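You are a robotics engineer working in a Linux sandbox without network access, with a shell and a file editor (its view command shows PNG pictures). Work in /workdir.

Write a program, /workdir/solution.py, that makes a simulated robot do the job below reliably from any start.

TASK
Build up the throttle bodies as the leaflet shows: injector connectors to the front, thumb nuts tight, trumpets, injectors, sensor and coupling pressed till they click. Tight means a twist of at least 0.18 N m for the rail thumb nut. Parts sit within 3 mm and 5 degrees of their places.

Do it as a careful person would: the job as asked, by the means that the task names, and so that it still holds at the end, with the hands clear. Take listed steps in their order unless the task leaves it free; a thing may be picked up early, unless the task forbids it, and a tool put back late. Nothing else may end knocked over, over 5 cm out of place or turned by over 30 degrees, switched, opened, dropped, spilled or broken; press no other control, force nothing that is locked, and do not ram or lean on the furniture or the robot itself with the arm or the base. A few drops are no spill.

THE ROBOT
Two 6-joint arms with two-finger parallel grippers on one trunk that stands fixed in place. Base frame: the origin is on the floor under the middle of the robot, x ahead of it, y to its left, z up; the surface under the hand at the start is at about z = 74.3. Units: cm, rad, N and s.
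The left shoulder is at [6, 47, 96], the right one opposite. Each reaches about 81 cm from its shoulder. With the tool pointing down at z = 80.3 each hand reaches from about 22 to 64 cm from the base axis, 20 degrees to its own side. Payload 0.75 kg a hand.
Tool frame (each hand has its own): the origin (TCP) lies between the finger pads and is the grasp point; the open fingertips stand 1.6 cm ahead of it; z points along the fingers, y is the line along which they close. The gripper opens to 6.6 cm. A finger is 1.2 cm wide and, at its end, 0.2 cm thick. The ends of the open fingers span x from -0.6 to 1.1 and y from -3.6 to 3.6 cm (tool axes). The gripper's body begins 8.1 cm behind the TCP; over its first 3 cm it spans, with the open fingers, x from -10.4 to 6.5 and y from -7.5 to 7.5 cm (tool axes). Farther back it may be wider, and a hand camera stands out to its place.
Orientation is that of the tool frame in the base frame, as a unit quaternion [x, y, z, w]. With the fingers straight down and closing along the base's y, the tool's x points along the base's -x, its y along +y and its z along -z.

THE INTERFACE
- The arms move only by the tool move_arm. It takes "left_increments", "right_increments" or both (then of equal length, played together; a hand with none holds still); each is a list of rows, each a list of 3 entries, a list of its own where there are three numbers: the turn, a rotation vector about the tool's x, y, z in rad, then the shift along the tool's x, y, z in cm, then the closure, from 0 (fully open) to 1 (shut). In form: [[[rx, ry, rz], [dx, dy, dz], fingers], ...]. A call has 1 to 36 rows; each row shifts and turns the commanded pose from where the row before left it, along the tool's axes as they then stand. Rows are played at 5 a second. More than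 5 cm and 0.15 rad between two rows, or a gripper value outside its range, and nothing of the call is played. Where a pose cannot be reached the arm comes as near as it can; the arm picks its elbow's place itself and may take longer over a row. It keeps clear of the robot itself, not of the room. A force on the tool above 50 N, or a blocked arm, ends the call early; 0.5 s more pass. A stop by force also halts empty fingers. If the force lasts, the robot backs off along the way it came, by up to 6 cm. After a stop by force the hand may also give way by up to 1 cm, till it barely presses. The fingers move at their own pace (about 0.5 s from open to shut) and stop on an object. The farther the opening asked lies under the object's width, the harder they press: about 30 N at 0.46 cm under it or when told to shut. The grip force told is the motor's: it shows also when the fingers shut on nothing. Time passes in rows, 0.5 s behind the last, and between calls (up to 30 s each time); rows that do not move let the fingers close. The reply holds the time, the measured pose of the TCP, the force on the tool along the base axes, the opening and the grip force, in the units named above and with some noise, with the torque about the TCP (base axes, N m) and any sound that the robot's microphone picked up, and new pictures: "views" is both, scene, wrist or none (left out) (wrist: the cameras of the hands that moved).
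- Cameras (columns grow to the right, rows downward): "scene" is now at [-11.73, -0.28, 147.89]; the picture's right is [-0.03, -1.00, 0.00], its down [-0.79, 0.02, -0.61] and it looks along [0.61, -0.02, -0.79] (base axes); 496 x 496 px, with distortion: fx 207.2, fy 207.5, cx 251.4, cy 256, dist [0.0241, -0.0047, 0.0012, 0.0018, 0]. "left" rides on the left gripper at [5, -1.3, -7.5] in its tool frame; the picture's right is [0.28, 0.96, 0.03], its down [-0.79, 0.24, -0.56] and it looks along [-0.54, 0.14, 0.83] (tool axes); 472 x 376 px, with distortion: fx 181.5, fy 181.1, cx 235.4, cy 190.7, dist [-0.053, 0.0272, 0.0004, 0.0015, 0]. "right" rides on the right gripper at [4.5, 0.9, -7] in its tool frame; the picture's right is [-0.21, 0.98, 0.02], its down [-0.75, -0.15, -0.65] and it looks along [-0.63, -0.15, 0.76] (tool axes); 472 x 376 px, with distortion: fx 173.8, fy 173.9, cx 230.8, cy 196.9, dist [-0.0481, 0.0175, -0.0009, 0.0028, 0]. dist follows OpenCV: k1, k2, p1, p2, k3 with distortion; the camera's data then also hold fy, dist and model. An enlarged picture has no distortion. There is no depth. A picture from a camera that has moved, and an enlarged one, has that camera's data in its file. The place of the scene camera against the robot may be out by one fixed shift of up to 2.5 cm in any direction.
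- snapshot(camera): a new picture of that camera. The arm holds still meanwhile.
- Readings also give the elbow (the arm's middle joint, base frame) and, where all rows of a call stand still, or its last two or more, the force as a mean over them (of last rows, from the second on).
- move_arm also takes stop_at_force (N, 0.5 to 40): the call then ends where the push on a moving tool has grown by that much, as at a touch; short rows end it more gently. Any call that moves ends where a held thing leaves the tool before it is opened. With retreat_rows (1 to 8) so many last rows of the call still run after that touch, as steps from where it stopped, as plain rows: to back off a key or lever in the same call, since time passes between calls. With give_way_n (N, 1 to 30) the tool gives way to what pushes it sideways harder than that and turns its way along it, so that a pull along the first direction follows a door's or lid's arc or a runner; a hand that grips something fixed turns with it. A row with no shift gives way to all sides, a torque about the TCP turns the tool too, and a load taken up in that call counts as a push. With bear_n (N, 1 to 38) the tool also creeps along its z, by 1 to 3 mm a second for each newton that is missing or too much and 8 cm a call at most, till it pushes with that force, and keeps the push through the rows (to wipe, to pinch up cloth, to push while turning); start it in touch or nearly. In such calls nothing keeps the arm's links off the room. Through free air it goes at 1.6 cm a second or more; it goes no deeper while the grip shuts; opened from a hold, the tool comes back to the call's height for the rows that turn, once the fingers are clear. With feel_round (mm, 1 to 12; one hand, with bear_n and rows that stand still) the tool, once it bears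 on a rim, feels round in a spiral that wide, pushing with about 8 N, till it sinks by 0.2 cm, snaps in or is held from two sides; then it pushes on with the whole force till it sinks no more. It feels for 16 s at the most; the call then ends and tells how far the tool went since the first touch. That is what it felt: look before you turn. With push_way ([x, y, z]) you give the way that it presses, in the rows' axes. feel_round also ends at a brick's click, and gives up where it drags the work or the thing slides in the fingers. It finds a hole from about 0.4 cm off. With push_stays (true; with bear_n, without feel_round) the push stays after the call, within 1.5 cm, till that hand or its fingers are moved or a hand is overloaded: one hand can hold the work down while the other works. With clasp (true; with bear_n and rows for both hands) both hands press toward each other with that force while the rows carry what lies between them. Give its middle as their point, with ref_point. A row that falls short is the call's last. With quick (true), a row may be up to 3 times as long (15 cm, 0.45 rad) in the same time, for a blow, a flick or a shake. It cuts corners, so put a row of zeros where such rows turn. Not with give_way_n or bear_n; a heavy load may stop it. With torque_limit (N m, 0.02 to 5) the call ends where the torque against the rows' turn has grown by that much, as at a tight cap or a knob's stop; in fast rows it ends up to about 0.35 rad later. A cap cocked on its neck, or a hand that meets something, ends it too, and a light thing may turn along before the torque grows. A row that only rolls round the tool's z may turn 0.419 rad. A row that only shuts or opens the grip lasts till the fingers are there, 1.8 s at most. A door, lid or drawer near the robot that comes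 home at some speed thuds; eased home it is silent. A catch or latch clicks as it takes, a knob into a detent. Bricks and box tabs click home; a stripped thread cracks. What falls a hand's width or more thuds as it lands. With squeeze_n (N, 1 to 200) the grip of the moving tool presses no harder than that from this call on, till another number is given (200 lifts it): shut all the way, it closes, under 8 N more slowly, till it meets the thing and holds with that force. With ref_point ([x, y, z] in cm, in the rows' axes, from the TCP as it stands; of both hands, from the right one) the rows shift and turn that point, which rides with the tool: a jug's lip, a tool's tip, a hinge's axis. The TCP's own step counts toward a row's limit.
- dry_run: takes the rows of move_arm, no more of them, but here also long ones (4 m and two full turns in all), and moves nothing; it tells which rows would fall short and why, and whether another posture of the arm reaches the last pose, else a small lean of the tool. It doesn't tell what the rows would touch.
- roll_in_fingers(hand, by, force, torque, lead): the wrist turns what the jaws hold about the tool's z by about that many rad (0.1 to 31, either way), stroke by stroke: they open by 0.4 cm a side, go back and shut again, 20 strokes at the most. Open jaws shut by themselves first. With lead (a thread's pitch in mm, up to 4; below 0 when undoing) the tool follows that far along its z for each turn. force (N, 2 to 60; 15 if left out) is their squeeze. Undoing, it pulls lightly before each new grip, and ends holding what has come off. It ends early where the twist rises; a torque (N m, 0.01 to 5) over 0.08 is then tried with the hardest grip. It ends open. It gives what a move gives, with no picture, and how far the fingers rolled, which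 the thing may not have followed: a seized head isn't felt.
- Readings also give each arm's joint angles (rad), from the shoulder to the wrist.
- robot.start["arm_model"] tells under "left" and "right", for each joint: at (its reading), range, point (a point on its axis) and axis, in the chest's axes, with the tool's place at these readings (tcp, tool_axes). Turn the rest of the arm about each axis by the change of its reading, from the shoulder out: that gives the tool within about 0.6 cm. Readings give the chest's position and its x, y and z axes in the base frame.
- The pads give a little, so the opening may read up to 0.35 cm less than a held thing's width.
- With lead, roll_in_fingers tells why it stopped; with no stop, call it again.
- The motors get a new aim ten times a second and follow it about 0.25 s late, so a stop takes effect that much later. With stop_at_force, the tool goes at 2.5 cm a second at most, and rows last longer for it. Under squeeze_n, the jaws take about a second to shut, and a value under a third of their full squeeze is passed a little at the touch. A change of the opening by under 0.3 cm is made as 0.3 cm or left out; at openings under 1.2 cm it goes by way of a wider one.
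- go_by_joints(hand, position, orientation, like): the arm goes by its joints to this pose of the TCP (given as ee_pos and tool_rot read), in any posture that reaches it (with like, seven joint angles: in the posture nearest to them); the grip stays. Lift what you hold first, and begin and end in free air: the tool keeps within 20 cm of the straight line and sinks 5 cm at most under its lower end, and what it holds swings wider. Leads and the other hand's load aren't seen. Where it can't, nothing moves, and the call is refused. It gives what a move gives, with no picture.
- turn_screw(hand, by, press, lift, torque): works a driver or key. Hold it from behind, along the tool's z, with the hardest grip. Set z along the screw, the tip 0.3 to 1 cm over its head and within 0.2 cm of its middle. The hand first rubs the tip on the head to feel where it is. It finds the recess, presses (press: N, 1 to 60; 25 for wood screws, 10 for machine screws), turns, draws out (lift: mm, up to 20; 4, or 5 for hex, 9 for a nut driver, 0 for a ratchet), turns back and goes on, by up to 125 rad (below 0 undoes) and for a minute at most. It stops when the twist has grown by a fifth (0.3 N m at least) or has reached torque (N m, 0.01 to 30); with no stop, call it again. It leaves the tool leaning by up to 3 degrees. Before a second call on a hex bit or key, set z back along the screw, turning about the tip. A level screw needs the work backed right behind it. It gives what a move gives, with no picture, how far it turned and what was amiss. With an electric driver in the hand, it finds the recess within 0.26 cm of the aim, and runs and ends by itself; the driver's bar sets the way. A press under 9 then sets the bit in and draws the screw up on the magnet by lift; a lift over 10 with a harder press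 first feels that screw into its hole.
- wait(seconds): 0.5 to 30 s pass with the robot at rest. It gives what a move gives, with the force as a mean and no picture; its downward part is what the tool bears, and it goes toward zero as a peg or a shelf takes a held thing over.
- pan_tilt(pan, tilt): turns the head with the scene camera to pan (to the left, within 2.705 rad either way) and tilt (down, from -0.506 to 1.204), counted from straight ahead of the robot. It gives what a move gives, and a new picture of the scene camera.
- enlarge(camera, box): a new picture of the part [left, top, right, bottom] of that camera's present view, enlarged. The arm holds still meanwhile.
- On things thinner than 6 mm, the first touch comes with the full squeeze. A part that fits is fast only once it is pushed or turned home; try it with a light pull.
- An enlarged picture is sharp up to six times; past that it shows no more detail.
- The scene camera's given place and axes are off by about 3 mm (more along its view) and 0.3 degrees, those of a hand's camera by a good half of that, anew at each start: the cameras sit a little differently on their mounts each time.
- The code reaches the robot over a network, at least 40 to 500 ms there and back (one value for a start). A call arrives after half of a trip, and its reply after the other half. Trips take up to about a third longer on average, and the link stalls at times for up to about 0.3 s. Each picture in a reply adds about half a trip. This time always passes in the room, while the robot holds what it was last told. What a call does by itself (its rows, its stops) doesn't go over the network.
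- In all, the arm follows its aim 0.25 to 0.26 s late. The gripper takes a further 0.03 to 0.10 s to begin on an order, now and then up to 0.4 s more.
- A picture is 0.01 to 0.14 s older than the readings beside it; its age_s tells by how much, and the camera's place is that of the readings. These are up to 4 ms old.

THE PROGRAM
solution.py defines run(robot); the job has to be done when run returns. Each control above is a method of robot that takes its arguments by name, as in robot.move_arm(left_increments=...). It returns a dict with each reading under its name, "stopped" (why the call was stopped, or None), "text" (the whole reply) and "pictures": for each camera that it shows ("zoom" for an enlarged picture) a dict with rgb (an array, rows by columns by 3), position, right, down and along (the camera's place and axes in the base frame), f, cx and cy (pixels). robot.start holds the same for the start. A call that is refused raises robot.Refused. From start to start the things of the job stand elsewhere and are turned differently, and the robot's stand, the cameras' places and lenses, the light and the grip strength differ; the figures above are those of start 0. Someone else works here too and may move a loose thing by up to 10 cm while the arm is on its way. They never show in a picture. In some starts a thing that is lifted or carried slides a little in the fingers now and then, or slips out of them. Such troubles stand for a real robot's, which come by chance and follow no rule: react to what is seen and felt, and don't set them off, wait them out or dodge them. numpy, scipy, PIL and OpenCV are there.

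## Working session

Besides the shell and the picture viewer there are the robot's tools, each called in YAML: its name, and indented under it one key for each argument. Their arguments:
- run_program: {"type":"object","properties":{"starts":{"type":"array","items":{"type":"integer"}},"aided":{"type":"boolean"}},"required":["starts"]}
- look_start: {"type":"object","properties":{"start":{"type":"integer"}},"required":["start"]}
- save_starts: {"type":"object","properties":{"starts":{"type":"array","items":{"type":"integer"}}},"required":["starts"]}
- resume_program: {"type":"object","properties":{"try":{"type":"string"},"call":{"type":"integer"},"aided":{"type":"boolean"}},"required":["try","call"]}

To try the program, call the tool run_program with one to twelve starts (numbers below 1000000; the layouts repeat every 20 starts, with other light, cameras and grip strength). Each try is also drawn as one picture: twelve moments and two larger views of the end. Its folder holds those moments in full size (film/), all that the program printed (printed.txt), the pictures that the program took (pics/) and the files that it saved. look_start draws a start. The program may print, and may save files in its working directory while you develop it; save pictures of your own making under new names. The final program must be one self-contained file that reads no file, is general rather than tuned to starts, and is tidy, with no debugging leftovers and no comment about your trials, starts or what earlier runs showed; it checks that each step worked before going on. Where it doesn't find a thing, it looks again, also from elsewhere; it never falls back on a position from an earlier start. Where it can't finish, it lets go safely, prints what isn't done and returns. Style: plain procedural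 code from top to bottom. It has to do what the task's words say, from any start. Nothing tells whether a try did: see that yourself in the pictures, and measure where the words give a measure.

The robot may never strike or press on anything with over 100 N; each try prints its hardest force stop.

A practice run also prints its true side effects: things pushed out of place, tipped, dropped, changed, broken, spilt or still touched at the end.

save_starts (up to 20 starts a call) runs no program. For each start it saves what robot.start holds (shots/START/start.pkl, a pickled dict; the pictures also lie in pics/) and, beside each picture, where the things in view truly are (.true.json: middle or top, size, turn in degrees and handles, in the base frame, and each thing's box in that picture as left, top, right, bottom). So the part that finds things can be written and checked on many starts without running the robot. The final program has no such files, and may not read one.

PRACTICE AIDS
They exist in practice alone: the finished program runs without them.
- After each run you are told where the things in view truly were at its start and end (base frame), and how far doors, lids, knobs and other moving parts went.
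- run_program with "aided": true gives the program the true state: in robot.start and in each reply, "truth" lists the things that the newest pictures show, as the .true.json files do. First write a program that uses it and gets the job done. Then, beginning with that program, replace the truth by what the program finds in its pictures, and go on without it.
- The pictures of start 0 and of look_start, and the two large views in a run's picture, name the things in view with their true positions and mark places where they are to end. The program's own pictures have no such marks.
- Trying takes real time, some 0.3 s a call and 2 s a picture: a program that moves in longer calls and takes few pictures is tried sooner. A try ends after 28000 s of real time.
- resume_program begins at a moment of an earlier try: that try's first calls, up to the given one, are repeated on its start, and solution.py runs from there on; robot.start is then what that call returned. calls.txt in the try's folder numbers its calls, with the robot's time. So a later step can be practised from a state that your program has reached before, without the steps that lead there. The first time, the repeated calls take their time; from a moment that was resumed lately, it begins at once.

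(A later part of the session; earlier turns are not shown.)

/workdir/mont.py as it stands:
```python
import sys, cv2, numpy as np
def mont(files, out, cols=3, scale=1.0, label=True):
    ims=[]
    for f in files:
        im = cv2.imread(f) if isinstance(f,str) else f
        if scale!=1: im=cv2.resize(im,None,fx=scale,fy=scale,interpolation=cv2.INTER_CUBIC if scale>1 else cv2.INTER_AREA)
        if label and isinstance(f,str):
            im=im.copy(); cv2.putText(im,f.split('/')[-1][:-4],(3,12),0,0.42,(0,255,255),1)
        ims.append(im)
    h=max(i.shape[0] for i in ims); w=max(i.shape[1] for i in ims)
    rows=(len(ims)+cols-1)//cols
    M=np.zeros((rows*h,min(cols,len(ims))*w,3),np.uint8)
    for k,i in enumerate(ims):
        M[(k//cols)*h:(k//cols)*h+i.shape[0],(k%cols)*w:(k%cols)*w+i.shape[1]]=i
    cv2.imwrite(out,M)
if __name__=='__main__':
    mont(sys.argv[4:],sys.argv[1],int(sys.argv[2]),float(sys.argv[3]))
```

```bash
cd /workdir && cat src/e_*.py src/g_*.py src/h_*.py
```

```text
# ---------------------------------------------------------------- calibration

ARM_SPREAD = np.r_[[2.5 * DEG] * 6, 0.002, 0.003, 0.01, 0.01, [2] * 3, [DEG] * 3, 0.12, 0.12, 0.25, [0.2 * DEG] * 3]
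LOOSE = np.array([2, 2, 2, 0.1, 0.1, 0.1])


def sighting(picture, subject, shape, pose, information):
    """What a fit tells the calibration: the subject's pose before the camera, at unit size, and how firmly."""
    back = inverse(picture.pose)
    pivot = apply(pose, shape.centre)
    change = np.array([step_of(back @ nudge(step, pivot) @ picture.pose) / 1e-4 for step in 1e-4 * np.eye(6)]).T
    doubt = change @ np.linalg.inv(information) @ change.T + np.diag([0.04 ** 2] * 3 + [0.002 ** 2] * 3)
    seen = back @ pose
    seen[:3, 3] /= job.scale if subject == 'bank' else 1
    return Record(camera=picture.camera, given=picture.given, subject=subject, seen=seen,
                  weight=np.linalg.inv(np.linalg.cholesky(doubt)))


def misfit(view, values):
    """How far a sighting is from what the values predict: bank place and turn, size, and the cameras' errors."""
    errors = {'scene': values[5:8], 'left': values[8:30], 'right': values[30:]}[view.camera]
    seen = view.seen.copy()
    if view.subject == 'bank':
        seen[:3, 3] *= values[4]
        predicted = inverse(camera_pose(view.camera, view.given, errors)) @ shift(*values[:3]) @ turn(z=values[3])
    else:
        mount = job.arms[view.camera].mount
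        predicted = inverse(nudge(errors[16:], mount[:3, 3]) @ mount)
    return view.weight @ step_of(predicted @ inverse(seen))


def adjust(views, rounds):
    """Improves the calibration by robust least squares over all sightings."""
    values = np.r_[job.bank.pose[:3, 3], bearing(job.bank.pose[:, 0]), job.scale,
                   job.errors['scene'], job.errors['left'], job.errors['right']]
    expected = np.r_[values[:4], 0.97, np.zeros(47)]
    prior = np.diag(np.r_[50, 50, 50, 1, 0.04, [0.3 * DEG] * 3, ARM_SPREAD, ARM_SPREAD] ** -2.0)
    columns = {'scene': range(8), 'left': np.r_[0:5, 8:30], 'right': np.r_[0:5, 30:52]}
    for index in range(rounds):
        information, pull = prior.copy(), prior @ (expected - values)
        for view in views:
            error, slopes = misfit(view, values), np.zeros((52, 6))
            for k in columns[view.camera]:
                slopes[k] = (misfit(view, values + 1e-5 * np.eye(52)[k]) - error) / 1e-5
            trust = 1 if index == 0 and view is views[-1] else 1 / (1 + error @ error / 30)
            information += trust * slopes @ slopes.T
            pull -= trust * slopes @ error
        values = values + np.linalg.solve(information, pull)
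    job.bank.pose, job.table, job.scale = shift(*values[:3]) @ turn(z=values[3]), values[2], values[4]
    job.errors = {'scene': values[5:8], 'left': values[8:30], 'right': values[30:]}


def sight_bank(camera, doubt):
    """Finds the bank in a camera whose aim may be out by that angle."""
    shape = shape_of('bank')
    centre = apply(job.bank.pose, shape.centre)
    picture = zoom(camera, centre, 15 + 35 * doubt)
    eye, guesses = picture.pose[:3, 3], []
    for roll in np.linspace(-doubt, doubt, 2 * int(doubt / 0.03) + 3):
        pose = nudge(np.r_[0, 0, 0, roll * unit(centre - eye)], eye) @ job.bank.pose
        pixels, score = best_shift(edge_layers(picture, shape, pose, 8), 1.5 * doubt * picture.f + 10, 3)
        guesses.append((score, swing(picture, centre, pixels) @ pose))
    guesses.sort(key=lambda guess: -guess[0])
    for _, pose in guesses[:3]:
        pose, found, information = fit([picture], shape, pose, LOOSE, reaches=(14, 10, 8, 6, 4, 3, 2, 2))
        if found > 0.45:
            return sighting(picture, 'bank', shape, pose, information)
    return None


def sight_fingers(hand):
    shape = finger_shape(finger_gap(hand))
    picture = zoom(hand, apply(tool_pose(hand), (0, 0, -0.5)), 3.0)
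    tool = picture.pose @ inverse(job.arms[hand].mount)
    pose, _, information = fit([picture], shape, tool, [0.2, 0.2, 0.3, 0.004, 0.004, 0.004], tool[:3, :3],
                               reaches=(16, 12, 8, 6, 4, 3, 2))
    return sighting(picture, 'fingers', shape, pose, information)


def viewpoint(hand, target, way, radius, height, roll):
    """The tool pose that shows a target to the hand's camera, with the wrist so placed against the shoulder."""
    wrist = SHOULDERS[hand] + (radius * np.cos(way), radius * np.sin(way), height)
    line = unit(target - wrist)
    return shift(*wrist) @ pointing(bearing(line), np.arccos(-line[2]), roll) @ turn(y=0.03) @ shift(z=HAND_LENGTH)


def calibrate():
    """Shows the bank to each hand's camera from many postures and works out where the arms truly are."""
    views = [view for view in [sight_bank('scene', 0.01)] if view]
    postures = ((20, 42, 24, 0), (0, 52, 22, 0), (-14, 50, 22, -60), (-25, 36, 24, -20), (0, 34, 30, 70),
                (14, 53, 21, 80), (40, 52, 16, 20), (55, 36, 18, -50))
    for hand in HANDS:
        side, count = np.sign(SHOULDERS[hand][1]), 0
        set_fingers(hand, 2.5)
        views.append(sight_fingers(hand))
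        job.arms[hand].closure = 0.0
        for way, radius, height, roll in postures:
            centre = apply(job.bank.pose, (0, 0, 4))
            way = bearing(centre - SHOULDERS[hand]) + side * way * DEG
            pose = viewpoint(hand, centre, way, radius, height, side * roll * DEG)
            if reachable(hand, pose):
                follow(hand, [joints_for(hand, pose)])
                view = sight_bank(hand, (8 if count == 0 else 4 if count < 3 else 2) * DEG)
                if view:
                    views.append(view)
                    adjust(views, 2)
                    count += 1
        follow(hand, [joints_for(hand, rest_pose(hand))])
        if count < 4:
            raise Trouble(f"the {hand} hand's camera does not make out the bank")
    adjust(views, 2)
    return views


# ---------------------------------------------------------------- planning

# Per part: the heights at which it may be gripped, best first; how far the fingertips reach past that point; its
# width there; the opening that clears it; and how far above its seat it first meets the bank.
PARTS = {
    'sensor': Record(grips=(2.4,), bite=0.7, width=2.2, opening=3.4, entry=1.2),
    'injector': Record(grips=(3.4, 1.9), bite=0.9, width=1.6, opening=2.8, entry=1.2),
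    'rail': Record(grips=(1.1,), bite=0.8, width=2.0, opening=3.2, entry=3.4),
    'nut': Record(grips=(1.0,), bite=0.55, width=2.6, opening=3.8, entry=1.4),
    'coupling': Record(grips=(1.5,), bite=0.7, width=1.8, opening=3.0, entry=1.2),
    'ring': Record(grips=(0.45,), bite=0.3, width=5.04, opening=6.2, entry=1.7),
    'short trumpet': Record(grips=(2.2,), bite=0.8, width=4.6, opening=6.6, entry=1.0),
    'long trumpet': Record(grips=(4.4,), bite=0.8, width=4.6, opening=6.6, entry=1.0),
}


def hand_cloud(gap):
    """Points on the fingers, then on the rest of the hand, in the tool frame."""
    gap = round(gap, 1)
    if ('hand', gap) not in job.shapes:
        blocks = [box((-2.6, 2.8), (side * (gap / 2 + 0.3), side * (gap / 2 + 2.3)), (-8, -3), 'k') for side in (1, -1)]
        blocks += [box((-3, 3), (-7.5, 7.5), (-10, -8.1), 'k'), box((-10.4, -3), (-2.6, 2.6), (-12, -8.1), 'k'),
                   box((3.3, 7), (-3, 3), (-10, -6.8), 'k'), box((-3, 3), (-3, 3), (-23, -10), 'k')]
        job.shapes['hand', gap] = finger_shape(gap).cloud[::5], make_shape([], blocks, mesh=2.0).cloud
    return job.shapes['hand', gap]


def surroundings(*left_out):
    """A search tree of the skins of all things but these."""
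    return cKDTree(np.vstack([apply(thing.pose, shape_of(thing.kind).cloud) for thing in job.things
                              if thing.pose is not None and not any(thing is other for other in left_out)]))


def distance(tree, points, limit=2.5):
    return min(limit, tree.query(points, distance_upper_bound=limit)[0].min())


def clearance(hand, pose, gap, tree, load=None):
    """How much room the hand has to spare: to the things, the table and the robot's deck."""
    fingers, body = (apply(pose, cloud) for cloud in hand_cloud(gap))
    if load is not None:
        fingers = np.vstack([fingers, apply(pose, load)])
    deck = np.vstack([fingers, body]) - SHOULDERS[hand] - job.errors[hand][10:13] - (13.5, 0, -12)
    return min(distance(tree, fingers), distance(tree, body, 3.3) - 0.8, body[:, 2].min() - job.table - 0.6,
               np.maximum(deck[:, 0], deck[:, 2]).min() - 0.8)


def raised(hand, pose, height):
    """The pose so much higher, and drawn in if the arm would not reach that."""
    wrist = apply(pose, (0, 0, -HAND_LENGTH)) + height * UP - SHOULDERS[hand] - job.errors[hand][10:13]
    excess = norm(wrist[:2]) - np.sqrt(max((STRETCH + 0.4) ** 2 - wrist[2] ** 2, 0))
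    return shift(*-max(excess, 0) * unit(wrist[:2]), height) @ pose


def travel(hand, pose):
    """Takes the hand and its load to a pose, over whatever lies between."""
    arm, start = job.arms[hand], tool_pose(hand)
    tree, gap = surroundings(arm.load), max(finger_gap(hand), OPEN * (1 - arm.closure))
    load = apply(inverse(arm.grasp), shape_of(arm.load.kind).cloud[::8]) if arm.load else None
    room = min([2.0] + [clearance(hand, end, gap, tree, load) - 0.2 for end in (start, pose)])
    for top in min(start[2, 3], pose[2, 3]) + np.arange(2, 24, 3):
        rise, fall = ([joints_for(hand, raised(hand, end, height))
                       for height in np.linspace(0, max(top - end[2, 3], 0), int(max(top - end[2, 3], 0) / 2.5 + 1.9))]
                      for end in (start, pose))
        count = int(max(abs(fall[-1] - rise[-1]) * (20, 20, 16, 10, 10, 9))) + 2
        path = rise[1:] + list(np.linspace(rise[-1], fall[-1], count)[1:]) + fall[-2::-1]
        if all(clearance(hand, true_pose(hand, joints, job.errors[hand]), gap, tree, load) > room for joints in path):
            break
    follow(hand, np.clip(path, LOWEST - 0.1, HIGHEST + 0.02), pace=4.5)


def park(hand):
    if norm(step_of(inverse(rest_pose(hand)) @ tool_pose(hand))[:3]) > 4:
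        travel(hand, rest_pose(hand))


def grasps(thing):
    """Ways to hold a part, as (tool pose in the part's frame, cost)."""
    part, up = PARTS[thing.kind], thing.pose[2, :3]
    if thing.kind == 'rail':
        ways = (0, 180)
    elif abs(up[2]) < 0.7:
        ways = bearing(up) / DEG + np.array([0, 180])
    elif thing.kind == 'injector':
        ways = [middle + offset for middle in (90, -90) for offset in (-30, -15, 0, 15, 30)]
    else:
        ways = range(0, 360, 15)
    leans = range(-16, 57, 8) if up[2] > 0.7 else range(-180, 180, 9)
    for (rank, height), x, way, lean in product(enumerate(part.grips), (-2.2, 2.2) if thing.kind == 'rail' else (0,),
                                                ways, leans):
        grasp = shift(x, 0, height * job.scale) @ pointing(way * DEG, lean * DEG) @ shift(*(part.bite * UP - FINGERTIP))
        tips = apply(thing.pose @ grasp, FINGERTIP + ((0.5, 0, 0), (-0.5, 0, 0)))[:, 2].min()
        foot = apply(thing.pose, shape_of(thing.kind).cloud)[:, 2].min()
        yield shift(*up * max(0, foot + 0.15 - tips)) @ grasp, rank + (lean / 25) ** 2 + 0.3 * (lean < 0)


def posture_cost(hand, pose, gap, tree, known):
    """How awkward a tool pose is; infinite where the arm cannot take it."""
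    key = hand, gap, (pose.round(2) + 0.0).tobytes()
    if key not in known:
        known[key] = np.inf
        if pose[2, 2] < -0.45 and reachable(hand, pose) and reachable(hand, shift(z=3) @ pose):
            room = clearance(hand, pose, gap, tree)
            if room > 0.25:
                span = norm(apply(pose, (0, 0, -HAND_LENGTH)) - SHOULDERS[hand] - job.errors[hand][10:13])
                known[key] = 0.6 / min(room, 1.5) ** 2 + max(0, span - 56) / 4 + (joints_for(hand, pose)[5] / 5) ** 2
    return known[key]


def plan(thing, goals, hands=HANDS):
    """The cheapest hand and grasp that take a part to one of these (pose, cost) goals, or None."""
    tree, known, best = surroundings(thing), {}, None
    opening = min(OPEN, PARTS[thing.kind].opening)
    for hand, (grasp, cost) in product(hands, grasps(thing)):
        cost += posture_cost(hand, thing.pose @ grasp, opening, tree, known)
        for goal, extra in goals:
            if cost + extra < (best.cost if best else np.inf):
                total = cost + extra + posture_cost(hand, goal @ grasp, opening - 0.4, tree, known)
                if total < (best.cost if best else np.inf):
                    best = Record(hand=hand, grasp=grasp, goal=goal, cost=total)
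    return best


# ---------------------------------------------------------------- handling

def screen(picture, *left_out):
    """Tells a picture what may stand in the way: the other things and the camera's own fingers."""
    picture.screens = [(shape_of(thing.kind), thing.pose) for thing in job.things
                       if thing.pose is not None and not any(thing is other for other in left_out)]
    if picture.camera in HANDS:
        picture.screens.append((finger_shape(finger_gap(picture.camera) - 0.1), tool_pose(picture.camera)))
    return picture


def close_up(camera, thing, margin=0.6):
    shape = shape_of(thing.kind)
    return screen(zoom(camera, apply(thing.pose, shape.centre), shape.radius + margin), thing)


def track(picture, thing, reach, spread, axes=np.eye(3)):
    """Looks for a thing within so many cm of where it is thought to be; gives its pose and how well that suits."""
    shape = shape_of(thing.kind)
    centre = apply(thing.pose, shape.centre)
    pixels, _ = best_shift(edge_layers(picture, shape, thing.pose, 8),
                           reach * picture.f / norm(centre - picture.pose[:3, 3]), 2)
    start = shift(*(apply(swing(picture, centre, pixels), centre) - centre)) @ thing.pose
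    return fit([picture], shape, start, spread, axes, reaches=(12, 10, 8, 6, 4, 3, 3))[:2]


def move_bank(pose):
    for thing in job.things:
        if thing.seat is not None:
            thing.pose = pose @ thing.seat


def see_bank(camera):
    """Fits the bank afresh, as this camera has it."""
    pose, found = track(close_up(camera, job.bank), job.bank, 1.0, [0.5, 0.5, 0.5, 0.02, 0.02, 0.05])
    if found > 0.4:
        move_bank(pose)
    return found


def see_load(hand):
    """Fits the held part afresh, since it may have slid in the fingers."""
    arm, tool = job.arms[hand], tool_pose(hand)
    arm.load.pose = tool @ inverse(arm.grasp)
    pose, found = track(close_up(hand, arm.load), arm.load, 0.5, [0.2, 0.1, 0.2, 0.015, 0.06, 0.03], tool[:3, :3])
    arm.load.pose, arm.grasp = pose, inverse(pose) @ tool
    return found


def pick(thing, hand, grasp):
    """Takes a part: looks at it from above, grips it, lifts it and checks that it came along."""
    arm, part = job.arms[hand], PARTS[thing.kind]
    arm.closure = max(0.0, 1 - max(part.opening, 4.5) / OPEN)
    back = unit(UP - (thing.pose @ grasp)[:3, 2])
    travel(hand, backed_off(hand, thing.pose @ grasp, 5 * back))
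    thing.pose, found = track(close_up(hand, thing, 1.2), thing, 1.5, [0.4, 0.4, 0.4, 0.01, 0.01, 0.05])
    arm.closure = max(0.0, 1 - part.opening / OPEN)
    settle(hand, shift(*3 * back) @ thing.pose @ grasp, within=0.2, slack=0.6)
    settle(hand, shift(*0.9 * back) @ thing.pose @ grasp, within=0.1, slack=0.3)
    settle(hand, thing.pose @ grasp, within=0.07)
    set_fingers(hand, 0)
    arm.load, arm.grasp = thing, inverse(thing.pose) @ tool_pose(hand)
    creep(hand, shift(z=2.5) @ tool_pose(hand))
    return see_load(hand)
```

```bash
cd /workdir && cat dv.py solution.py; cat t2.py | head -60
```

```text
"""dev helpers: logging robot wrapper, drawing, truth"""
import os; os.environ['OMP_NUM_THREADS']='1'
import lib, pickle, time, re, copy
from lib import *
from mont import mont
cv2.setNumThreads(1)
np.set_printoptions(suppress=True,precision=2,linewidth=200)
NAMES={'throttle body bank':'bank','air pressure sensor':'sensor','green injector':'injector','fuel rail':'rail','rail thumb nut':'nut','fuel coupling':'coupling','trumpet seal ring':'ring','short intake trumpet':'short trumpet','long intake trumpet':'long trumpet'}
def start_no(): return int(re.search(r'start(\d+)',os.getcwd()).group(1))
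def draw(pic,items,up=2,spacing=3):
    im=cv2.resize(pic.rgb[:,:,::-1],None,fx=up,fy=up,interpolation=cv2.INTER_CUBIC)
    for it,(shape,pose) in enumerate(items):
        for u,v in (edge_samples(pic,shape,pose,spacing)[1]+.5)*up-.5: cv2.circle(im,(int(round(u*8)),int(round(v*8))),4,[(0,255,0),(255,0,255),(255,255,0)][it%3],-1,cv2.LINE_AA,3)
    return im
def slim(p): return Record(**{**vars(p),'maps':{},'screens':[]})
def state(): return copy.deepcopy({k:v for k,v in vars(job).items() if k not in('robot','shapes')})
def restore(st,robot=None):
    vars(job).clear(); vars(job).update(copy.deepcopy(st),shapes={},robot=robot)
def true_pose_of(t,scale):
    k=NAMES[t['name']]; c=np.array(t['centre'],float); old=job.scale; job.scale=scale; sh=shape_of(k); job.scale=old
    return shift(*c)@turn(z=t.get('yaw',0)*DEG)@shift(*-sh.centre)
LOG=dict(pics=[],states={},n=0,ims=[])
class Spy:
    def __init__(s,r,n0=0): s.r=r; s.start=r.start; s.Refused=r.Refused; LOG['n']=n0; s.truth=None
    def __getattr__(s,k):
        def f(**kw):
            LOG['n']+=1; r=getattr(s.r,k)(**kw)
            if r.get('truth'): s.truth=r['truth']
            ex={a:b for a,b in r.items() if a not in KEYS and not re.match('(left|right)_|.*allow|.*times; it',a)}
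            if ex or r.get('stopped'): print('   #',LOG['n'],k,ex,r.get('stopped') or '')
            return r
        return f
KEYS={'stopped','text','t','pictures','truth','chest position','chest axes','head pan, tilt'}
def spy_track():
    t0=lib.track
    def t(pic,thing,*a,**k):
        p,q=t0(pic,thing,*a,**k); sh=shape_of(thing.kind); c=apply(thing.pose,sh.centre)
        print('   see',LOG['n'],pic.camera,thing.kind,step_of(p@inverse(thing.pose),c)*[1,1,1,57.3,57.3,57.3],np.round(q,2))
        LOG['pics'].append(Record(n=LOG['n'],pic=slim(pic),kind=thing.kind,before=thing.pose,pose=p,gap=finger_gap(pic.camera) if pic.camera in HANDS else 0,tool=tool_pose(pic.camera) if pic.camera in HANDS else None,things=[(x.kind,x.pose) for x in job.things if x is not thing],args=(a,k),scale=job.scale))
        im=draw(pic,[(sh,p)],1,7); cv2.imwrite(f"v{LOG['n']:04d}.jpg",im if pic.camera=='scene' else im[::-1,::-1]); return p,q
    lib.track=t
def mark(name): LOG['states'][name]=(LOG['n'],state()); print('MARK',name,LOG['n'])
def dump(): pickle.dump(LOG,open('log.pkl','wb'))
def status(h,ref=None,tag=''):
    a=job.arms[h]; P=tool_pose(h)@inverse(a.grasp)
    print(tag,LOG['n'],step_of(P@inverse(ref),ref[:3,3])*[1,1,1,57.3,57.3,57.3],'F',np.round(job.reply.get(h+'_mean force',job.reply[h+'_contact_force'])),'gap',finger_gap(h),((a.aim-read_joints(h))*1000).round())
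def from_truth(o):
    b=o['bank']; G=job.bank.pose@inverse(true_pose_of(b,job.scale)); job.bank.seat=np.eye(4); job.things=[job.bank]
    for t in o['truth']:
        k=NAMES.get(t['name'])
        if k and k!='bank':
            P=true_pose_of(t,job.scale)
            if t.get('tilt',0)>60: P=P@shift(z=1.7)@turn(y=np.pi/2)@shift(z=-1.7)
            job.things.append(Record(kind=k,pose=G@P,seat=None))
    R=[t.pose for t in job.things if t.kind in('sensor','injector')]
    job.things.append(Record(kind='rack',pose=frame(R[0][:3,:3],np.mean([r[:3,3] for r in R],0)-[0,0,.6]),seat=None))
def of(k): return [t for t in job.things if t.kind==k]
import sys; sys.path.insert(0,'/workdir')
from dv import *
def put(th,seat,spins,Fs=(5,10,15,20,25,30),hands=HANDS):
    seat=shift(*np.array(seat)*job.scale); e=PARTS[th.kind].entry
    p=plan(th,[(job.bank.pose@seat@turn(z=a*DEG),0) for a in spins],hands); h=p.hand; arm=job.arms[h]; print(th.kind,h,p.cost,np.degrees(np.arccos(-p.grasp[2,2])))
    seat=inverse(job.bank.pose)@p.goal
    P0=th.pose; lib.pick(th,h,p.grasp); status(h,P0,'lifted')
    travel(h,backed_off(h,job.bank.pose@seat@arm.grasp,(e+2)*UP)); lib.see_load(h); lib.see_bank(h); mark(th.kind)
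    G=job.bank.pose@seat; tip=inverse(arm.grasp)[:3,3]; settle(h,shift(z=e+.5)@G@arm.grasp,tip,slack=.2); status(h,G,'settle')
    for i in range(12):
        z=(inverse(G)@tool_pose(h)@inverse(arm.grasp))[2,3]
        creep(h,shift(z=z-.4)@G@arm.grasp,tip); status(h,G,'down')
        if job.reply[h+'_contact_force'][2]>12: break
    a0=arm.aim; J=jacobian(h,read_joints(h),tip)[:3]/100
    for F in Fs if z<e-.4 else ():
        command(h,[a0+J.T@[0,0,-F]/STIFFNESS]*4); status(h,G,f'push{F}')
        if 'click' in job.reply['text'] or job.reply[h+'_contact_force'][2]>38: break
    command(h,[a0]*2); lib.see_load(h); set_fingers(h,PARTS[th.kind].opening); arm.load=None; th.seat=seat; th.pose=G
    creep(h,shift(z=4)@tool_pose(h)); lib.see_bank(h); lib.track(close_up(h,th),th,1,[.3,.3,.5,.05,.05,.1])
def run(robot):
    st=start_no(); o=pickle.load(open(f'/workdir/runs/009_start{st}/out.pkl','rb')); robot=Spy(robot,49); restore(o['state'],robot); job.reply=robot.start; from_truth(o); spy_track()
    for h in HANDS: job.arms[h].lags=np.array([[-2, -5.2, -3.4, -2, -1, -2], [2, -0.5, 0, 2, 1, 2]])/1000
    try:
        put(of('sensor')[0],(*SENSOR_XY,2.6),range(0,360,15))
        put(of('injector')[0],(-7.5,RAIL_Y,2.6),[0,-30,-60])
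        mark('end')
    finally: dump()
import json,pickle,cv2,numpy as np
def things(s):
    th={}
    for c in ('scene','left','right'):
        for t in json.load(open(f'shots/{s}/pics/000_{c}.true.json'))['things']:
            th[(t['name'],tuple(t['centre']))]=t
    by={}
    for (n,c),t in th.items(): by.setdefault(n,[]).append(t)
    return by
if __name__=='__main__':
  L=np.array([6,47]);R=np.array([6,-47])
  def d(p): return f"{np.linalg.norm(p[:2]-L):.0f}/{np.linalg.norm(p[:2]-R):.0f}"
  for s in range(20):
    by=things(s); b=by['throttle body bank'][0]; k=b['size'][0]/30; a=np.radians(b['yaw']); c=np.array(b['centre'][:2])
    u=np.array([np.cos(a),np.sin(a)]); v=np.array([-np.sin(a),np.cos(a)])
    P=lambda x,y:c+k*(x*u+y*v)
    g=lambda n:','.join(d(np.array(t['centre'])) for t in by[n])
    print(s,'sen',g('air pressure sensor'),'>',d(P(-11.5,3)),'inj',g('green injector'),'>',d(P(-7,-3)),d(P(0,-3)),d(P(7,-3)),'rail',g('fuel rail'),'nut',g('rail thumb nut'),'>',d(P(-11.5,-3)),d(P(11.5,-3)),'cp',g('fuel coupling'),'body',d(P(-7,2)),d(P(0,2)),d(P(7,2)))
```

```bash
cd /workdir; ls runs tmp; cat shots/0/pics/000_scene.true.json | head -120
```

```text
runs:
002_start0
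003_start0
005_start0
005_start18
005_start6
006_start0
006_start18
006_start6
007_start0
007_start18
008_start0
008_start18
009_start0
009_start18
010_start18
011_start0
012_start18
013_start18
014_start18
015_start18
016_start18

tmp:
E.pkl
V.pkl
a.png
b.png
{"time_s": 0.0, "things": [{"name": "trumpet seal ring", "centre": [40.7, 5.3, 74.6], "corners": [[38.8, 6.6, 74.3], [39.2, 3.4, 74.9], [42.4, 3.7, 74.3], [42.4, 6.9, 74.3]], "top_z": 74.9, "box": [227, 258, 239, 268]}, {"name": "trumpet seal ring", "centre": [24.9, -37.9, 74.6], "corners": [[22.9, -36.6, 74.3], [23.5, -39.7, 74.3], [27.0, -38.8, 74.9], [26.1, -35.8, 74.3]], "top_z": 74.9, "box": [337, 288, 351, 300]}, {"name": "trumpet seal ring", "centre": [32.3, -4.1, 74.6], "corners": [[30.1, -4.8, 74.3], [33.5, -6.1, 74.9], [34.5, -3.1, 74.3], [31.5, -1.9, 74.9]], "top_z": 74.9, "box": [249, 273, 262, 285]}, {"name": "fuel rail", "centre": [56.9, 43.4, 75.9], "size": [25.4, 2.0, 3.2], "yaw": 64.0, "tilt": 0, "foot_top_z": [74.3, 77.4], "box": [129, 225, 177, 247]}, {"name": "short intake trumpet", "centre": [62.2, -26.8, 76.3], "size": [5.6, 5.6, 4.0], "yaw": -129.0, "tilt": 0, "foot_top_z": [74.3, 78.2], "box": [294, 216, 306, 229]}, {"name": "green injector", "centre": [63.2, 29.1, 77.5], "size": [1.6, 2.7, 5.4], "yaw": -96.0, "tilt": 0, "foot_top_z": [74.9, 80.2], "box": [181, 218, 186, 225]}, {"name": "long intake trumpet", "centre": [63.3, -36.7, 77.3], "size": [5.6, 5.6, 6.1], "yaw": 50.0, "tilt": 0, "foot_top_z": [74.3, 80.4], "box": [314, 211, 327, 228]}, {"name": "green injector", "centre": [62.7, 24.4, 77.5], "size": [1.6, 2.7, 5.4], "yaw": -96.0, "tilt": 0, "foot_top_z": [74.9, 80.2], "box": [191, 217, 196, 225]}, {"name": "short intake trumpet", "centre": [51.6, -32.9, 76.3], "size": [5.6, 5.6, 4.0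], "yaw": 64.0, "tilt": 0, "foot_top_z": [74.3, 78.2], "box": [311, 232, 324, 246]}, {"name": "green injector", "centre": [62.2, 19.7, 77.5], "size": [1.6, 2.7, 5.4], "yaw": -96.0, "tilt": 0, "foot_top_z": [74.9, 80.2], "box": [202, 218, 206, 225]}, {"name": "air pressure sensor", "centre": [64.2, 33.8, 76.9], "size": [2.2, 2.2, 4.2], "yaw": -96.0, "tilt": 0, "foot_top_z": [74.9, 79.0], "box": [172, 218, 177, 225]}, {"name": "fuel coupling", "centre": [42.2, 16.5, 76.0], "size": [1.8, 1.8, 3.4], "yaw": 89.0, "tilt": 0, "foot_top_z": [74.3, 77.6], "box": [204, 255, 209, 262]}, {"name": "rail thumb nut", "centre": [54.9, 24.4, 75.0], "size": [2.6, 2.6, 1.5], "yaw": 119.0, "tilt": 0, "foot_top_z": [74.3, 75.8], "box": [189, 235, 195, 241]}, {"name": "rail thumb nut", "centre": [45.1, 25.2, 75.0], "size": [2.6, 2.6, 1.5], "yaw": 102.0, "tilt": 0, "foot_top_z": [74.3, 75.8], "box": [185, 252, 190, 258]}, {"name": "throttle body bank", "centre": [53.4, -1.1, 79.4], "size": [29.7, 11.9, 10.3], "yaw": -125.0, "tilt": 0, "foot_top_z": [74.3, 84.6], "box": [214, 217, 281, 263]}]}
```

View /workdir/start0/pics/000_scene.png

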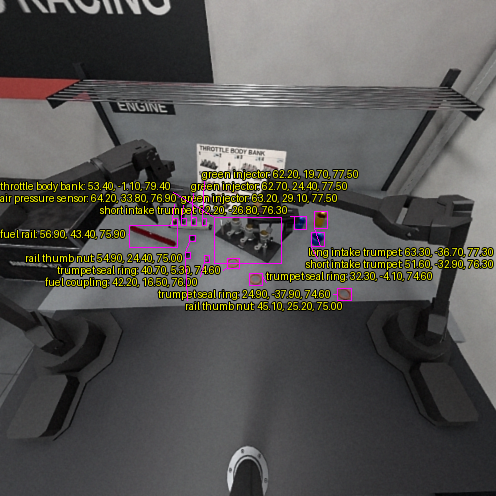

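```bash
cd /workdir && cat mont.py; rm -f tmp/a.png tmp/b.png; python3 -c "
from dv import *
o=pickle.load(open('runs/009_start18/out.pkl','rb'))
P=o['pics'][:5]
print([p.rgb.shape for p in P])
ims=[cv2.resize(p.rgb[:,:,::-1],(700,700)) for p in P[1:]]
cv2.imwrite('tmp/a.png',np.vstack([np.hstack(ims[:2]),np.hstack(ims[2:])]))
"; cat t20.py | head -30
```

```text
import sys, cv2, numpy as np
def mont(files, out, cols=3, scale=1.0, label=True):
    ims=[]
    for f in files:
        im = cv2.imread(f) if isinstance(f,str) else f
        if scale!=1: im=cv2.resize(im,None,fx=scale,fy=scale,interpolation=cv2.INTER_CUBIC if scale>1 else cv2.INTER_AREA)
        if label and isinstance(f,str):
            im=im.copy(); cv2.putText(im,f.split('/')[-1][:-4],(3,12),0,0.42,(0,255,255),1)
        ims.append(im)
    h=max(i.shape[0] for i in ims); w=max(i.shape[1] for i in ims)
    rows=(len(ims)+cols-1)//cols
    M=np.zeros((rows*h,min(cols,len(ims))*w,3),np.uint8)
    for k,i in enumerate(ims):
        M[(k//cols)*h:(k//cols)*h+i.shape[0],(k%cols)*w:(k%cols)*w+i.shape[1]]=i
    cv2.imwrite(out,M)
if __name__=='__main__':
    mont(sys.argv[4:],sys.argv[1],int(sys.argv[2]),float(sys.argv[3]))
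from t2 import *; from mont import mont
ims=[]
for s in range(20):
    im=np.full((230,380,3),235,np.uint8); k=3
    P=lambda p:(int(190-k*p[1]),int(230-k*(p[0]-12)))
    for sh in ((6,47),(6,-47)):
        for r,c in ((58,(150,200,150)),(68,(170,170,220))): cv2.circle(im,P(sh),r*k,c,1)
    for n,L in things(s).items():
        for t in L:
            c=np.array(t['centre'][:2]); a=np.radians(t.get('yaw',0)); u=np.array([np.cos(a),np.sin(a)]); v=np.array([-u[1],u[0]]); sx,sy=t.get('size',[5,5])[:2]
            col={'fuel rail':(0,0,200),'trumpet seal ring':(0,120,255),'green injector':(0,160,0),'air pressure sensor':(0,200,200),'short intake trumpet':(220,0,0),'long intake trumpet':(0,170,200),'fuel coupling':(200,0,200),'rail thumb nut':(0,0,0)}.get(n,(90,90,90))
            if 'trump' in n or 'nut' in n: cv2.circle(im,P(c),int(sx/2*k),col,2)
            else: cv2.polylines(im,[np.array([P(c+i*sx/2*u+j*sy/2*v) for i,j in ((1,1),(1,-1),(-1,-1),(-1,1))])],True,col,2)
    cv2.putText(im,str(s),(3,15),0,.5,(0,0,0)); cv2.rectangle(im,(0,0),(379,229),(0,0,0)); ims.append(im)
mont(ims,'tmp/a.png',4)Traceback (most recent call last):
  File "<string>", line 5, in <module>
    print([p.rgb.shape for p in P])
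           ^^^^^
AttributeError: 'tuple' object has no attribute 'rgb'
```

View /workdir/tmp/a.png

```text
The path /workdir/tmp/a.png does not exist. Please provide a valid path.
```

```bash
cd /workdir && python3 -c "
from dv import *
o=pickle.load(open('runs/009_start18/out.pkl','rb'))
P=[[x for x in p if hasattr(x,'rgb')][0] for p in o['pics'][:5]]
print([p.rgb.shape for p in P])
ims=[cv2.resize(p.rgb[:,:,::-1],(700,700)) for p in P[1:]]
cv2.imwrite('tmp/b.png',np.vstack([np.hstack(ims[:2]),np.hstack(ims[2:])]))
"; python3 t20.py
```

```text
[(496, 496, 3), (496, 496, 3), (496, 496, 3), (496, 496, 3), (496, 496, 3)]
```

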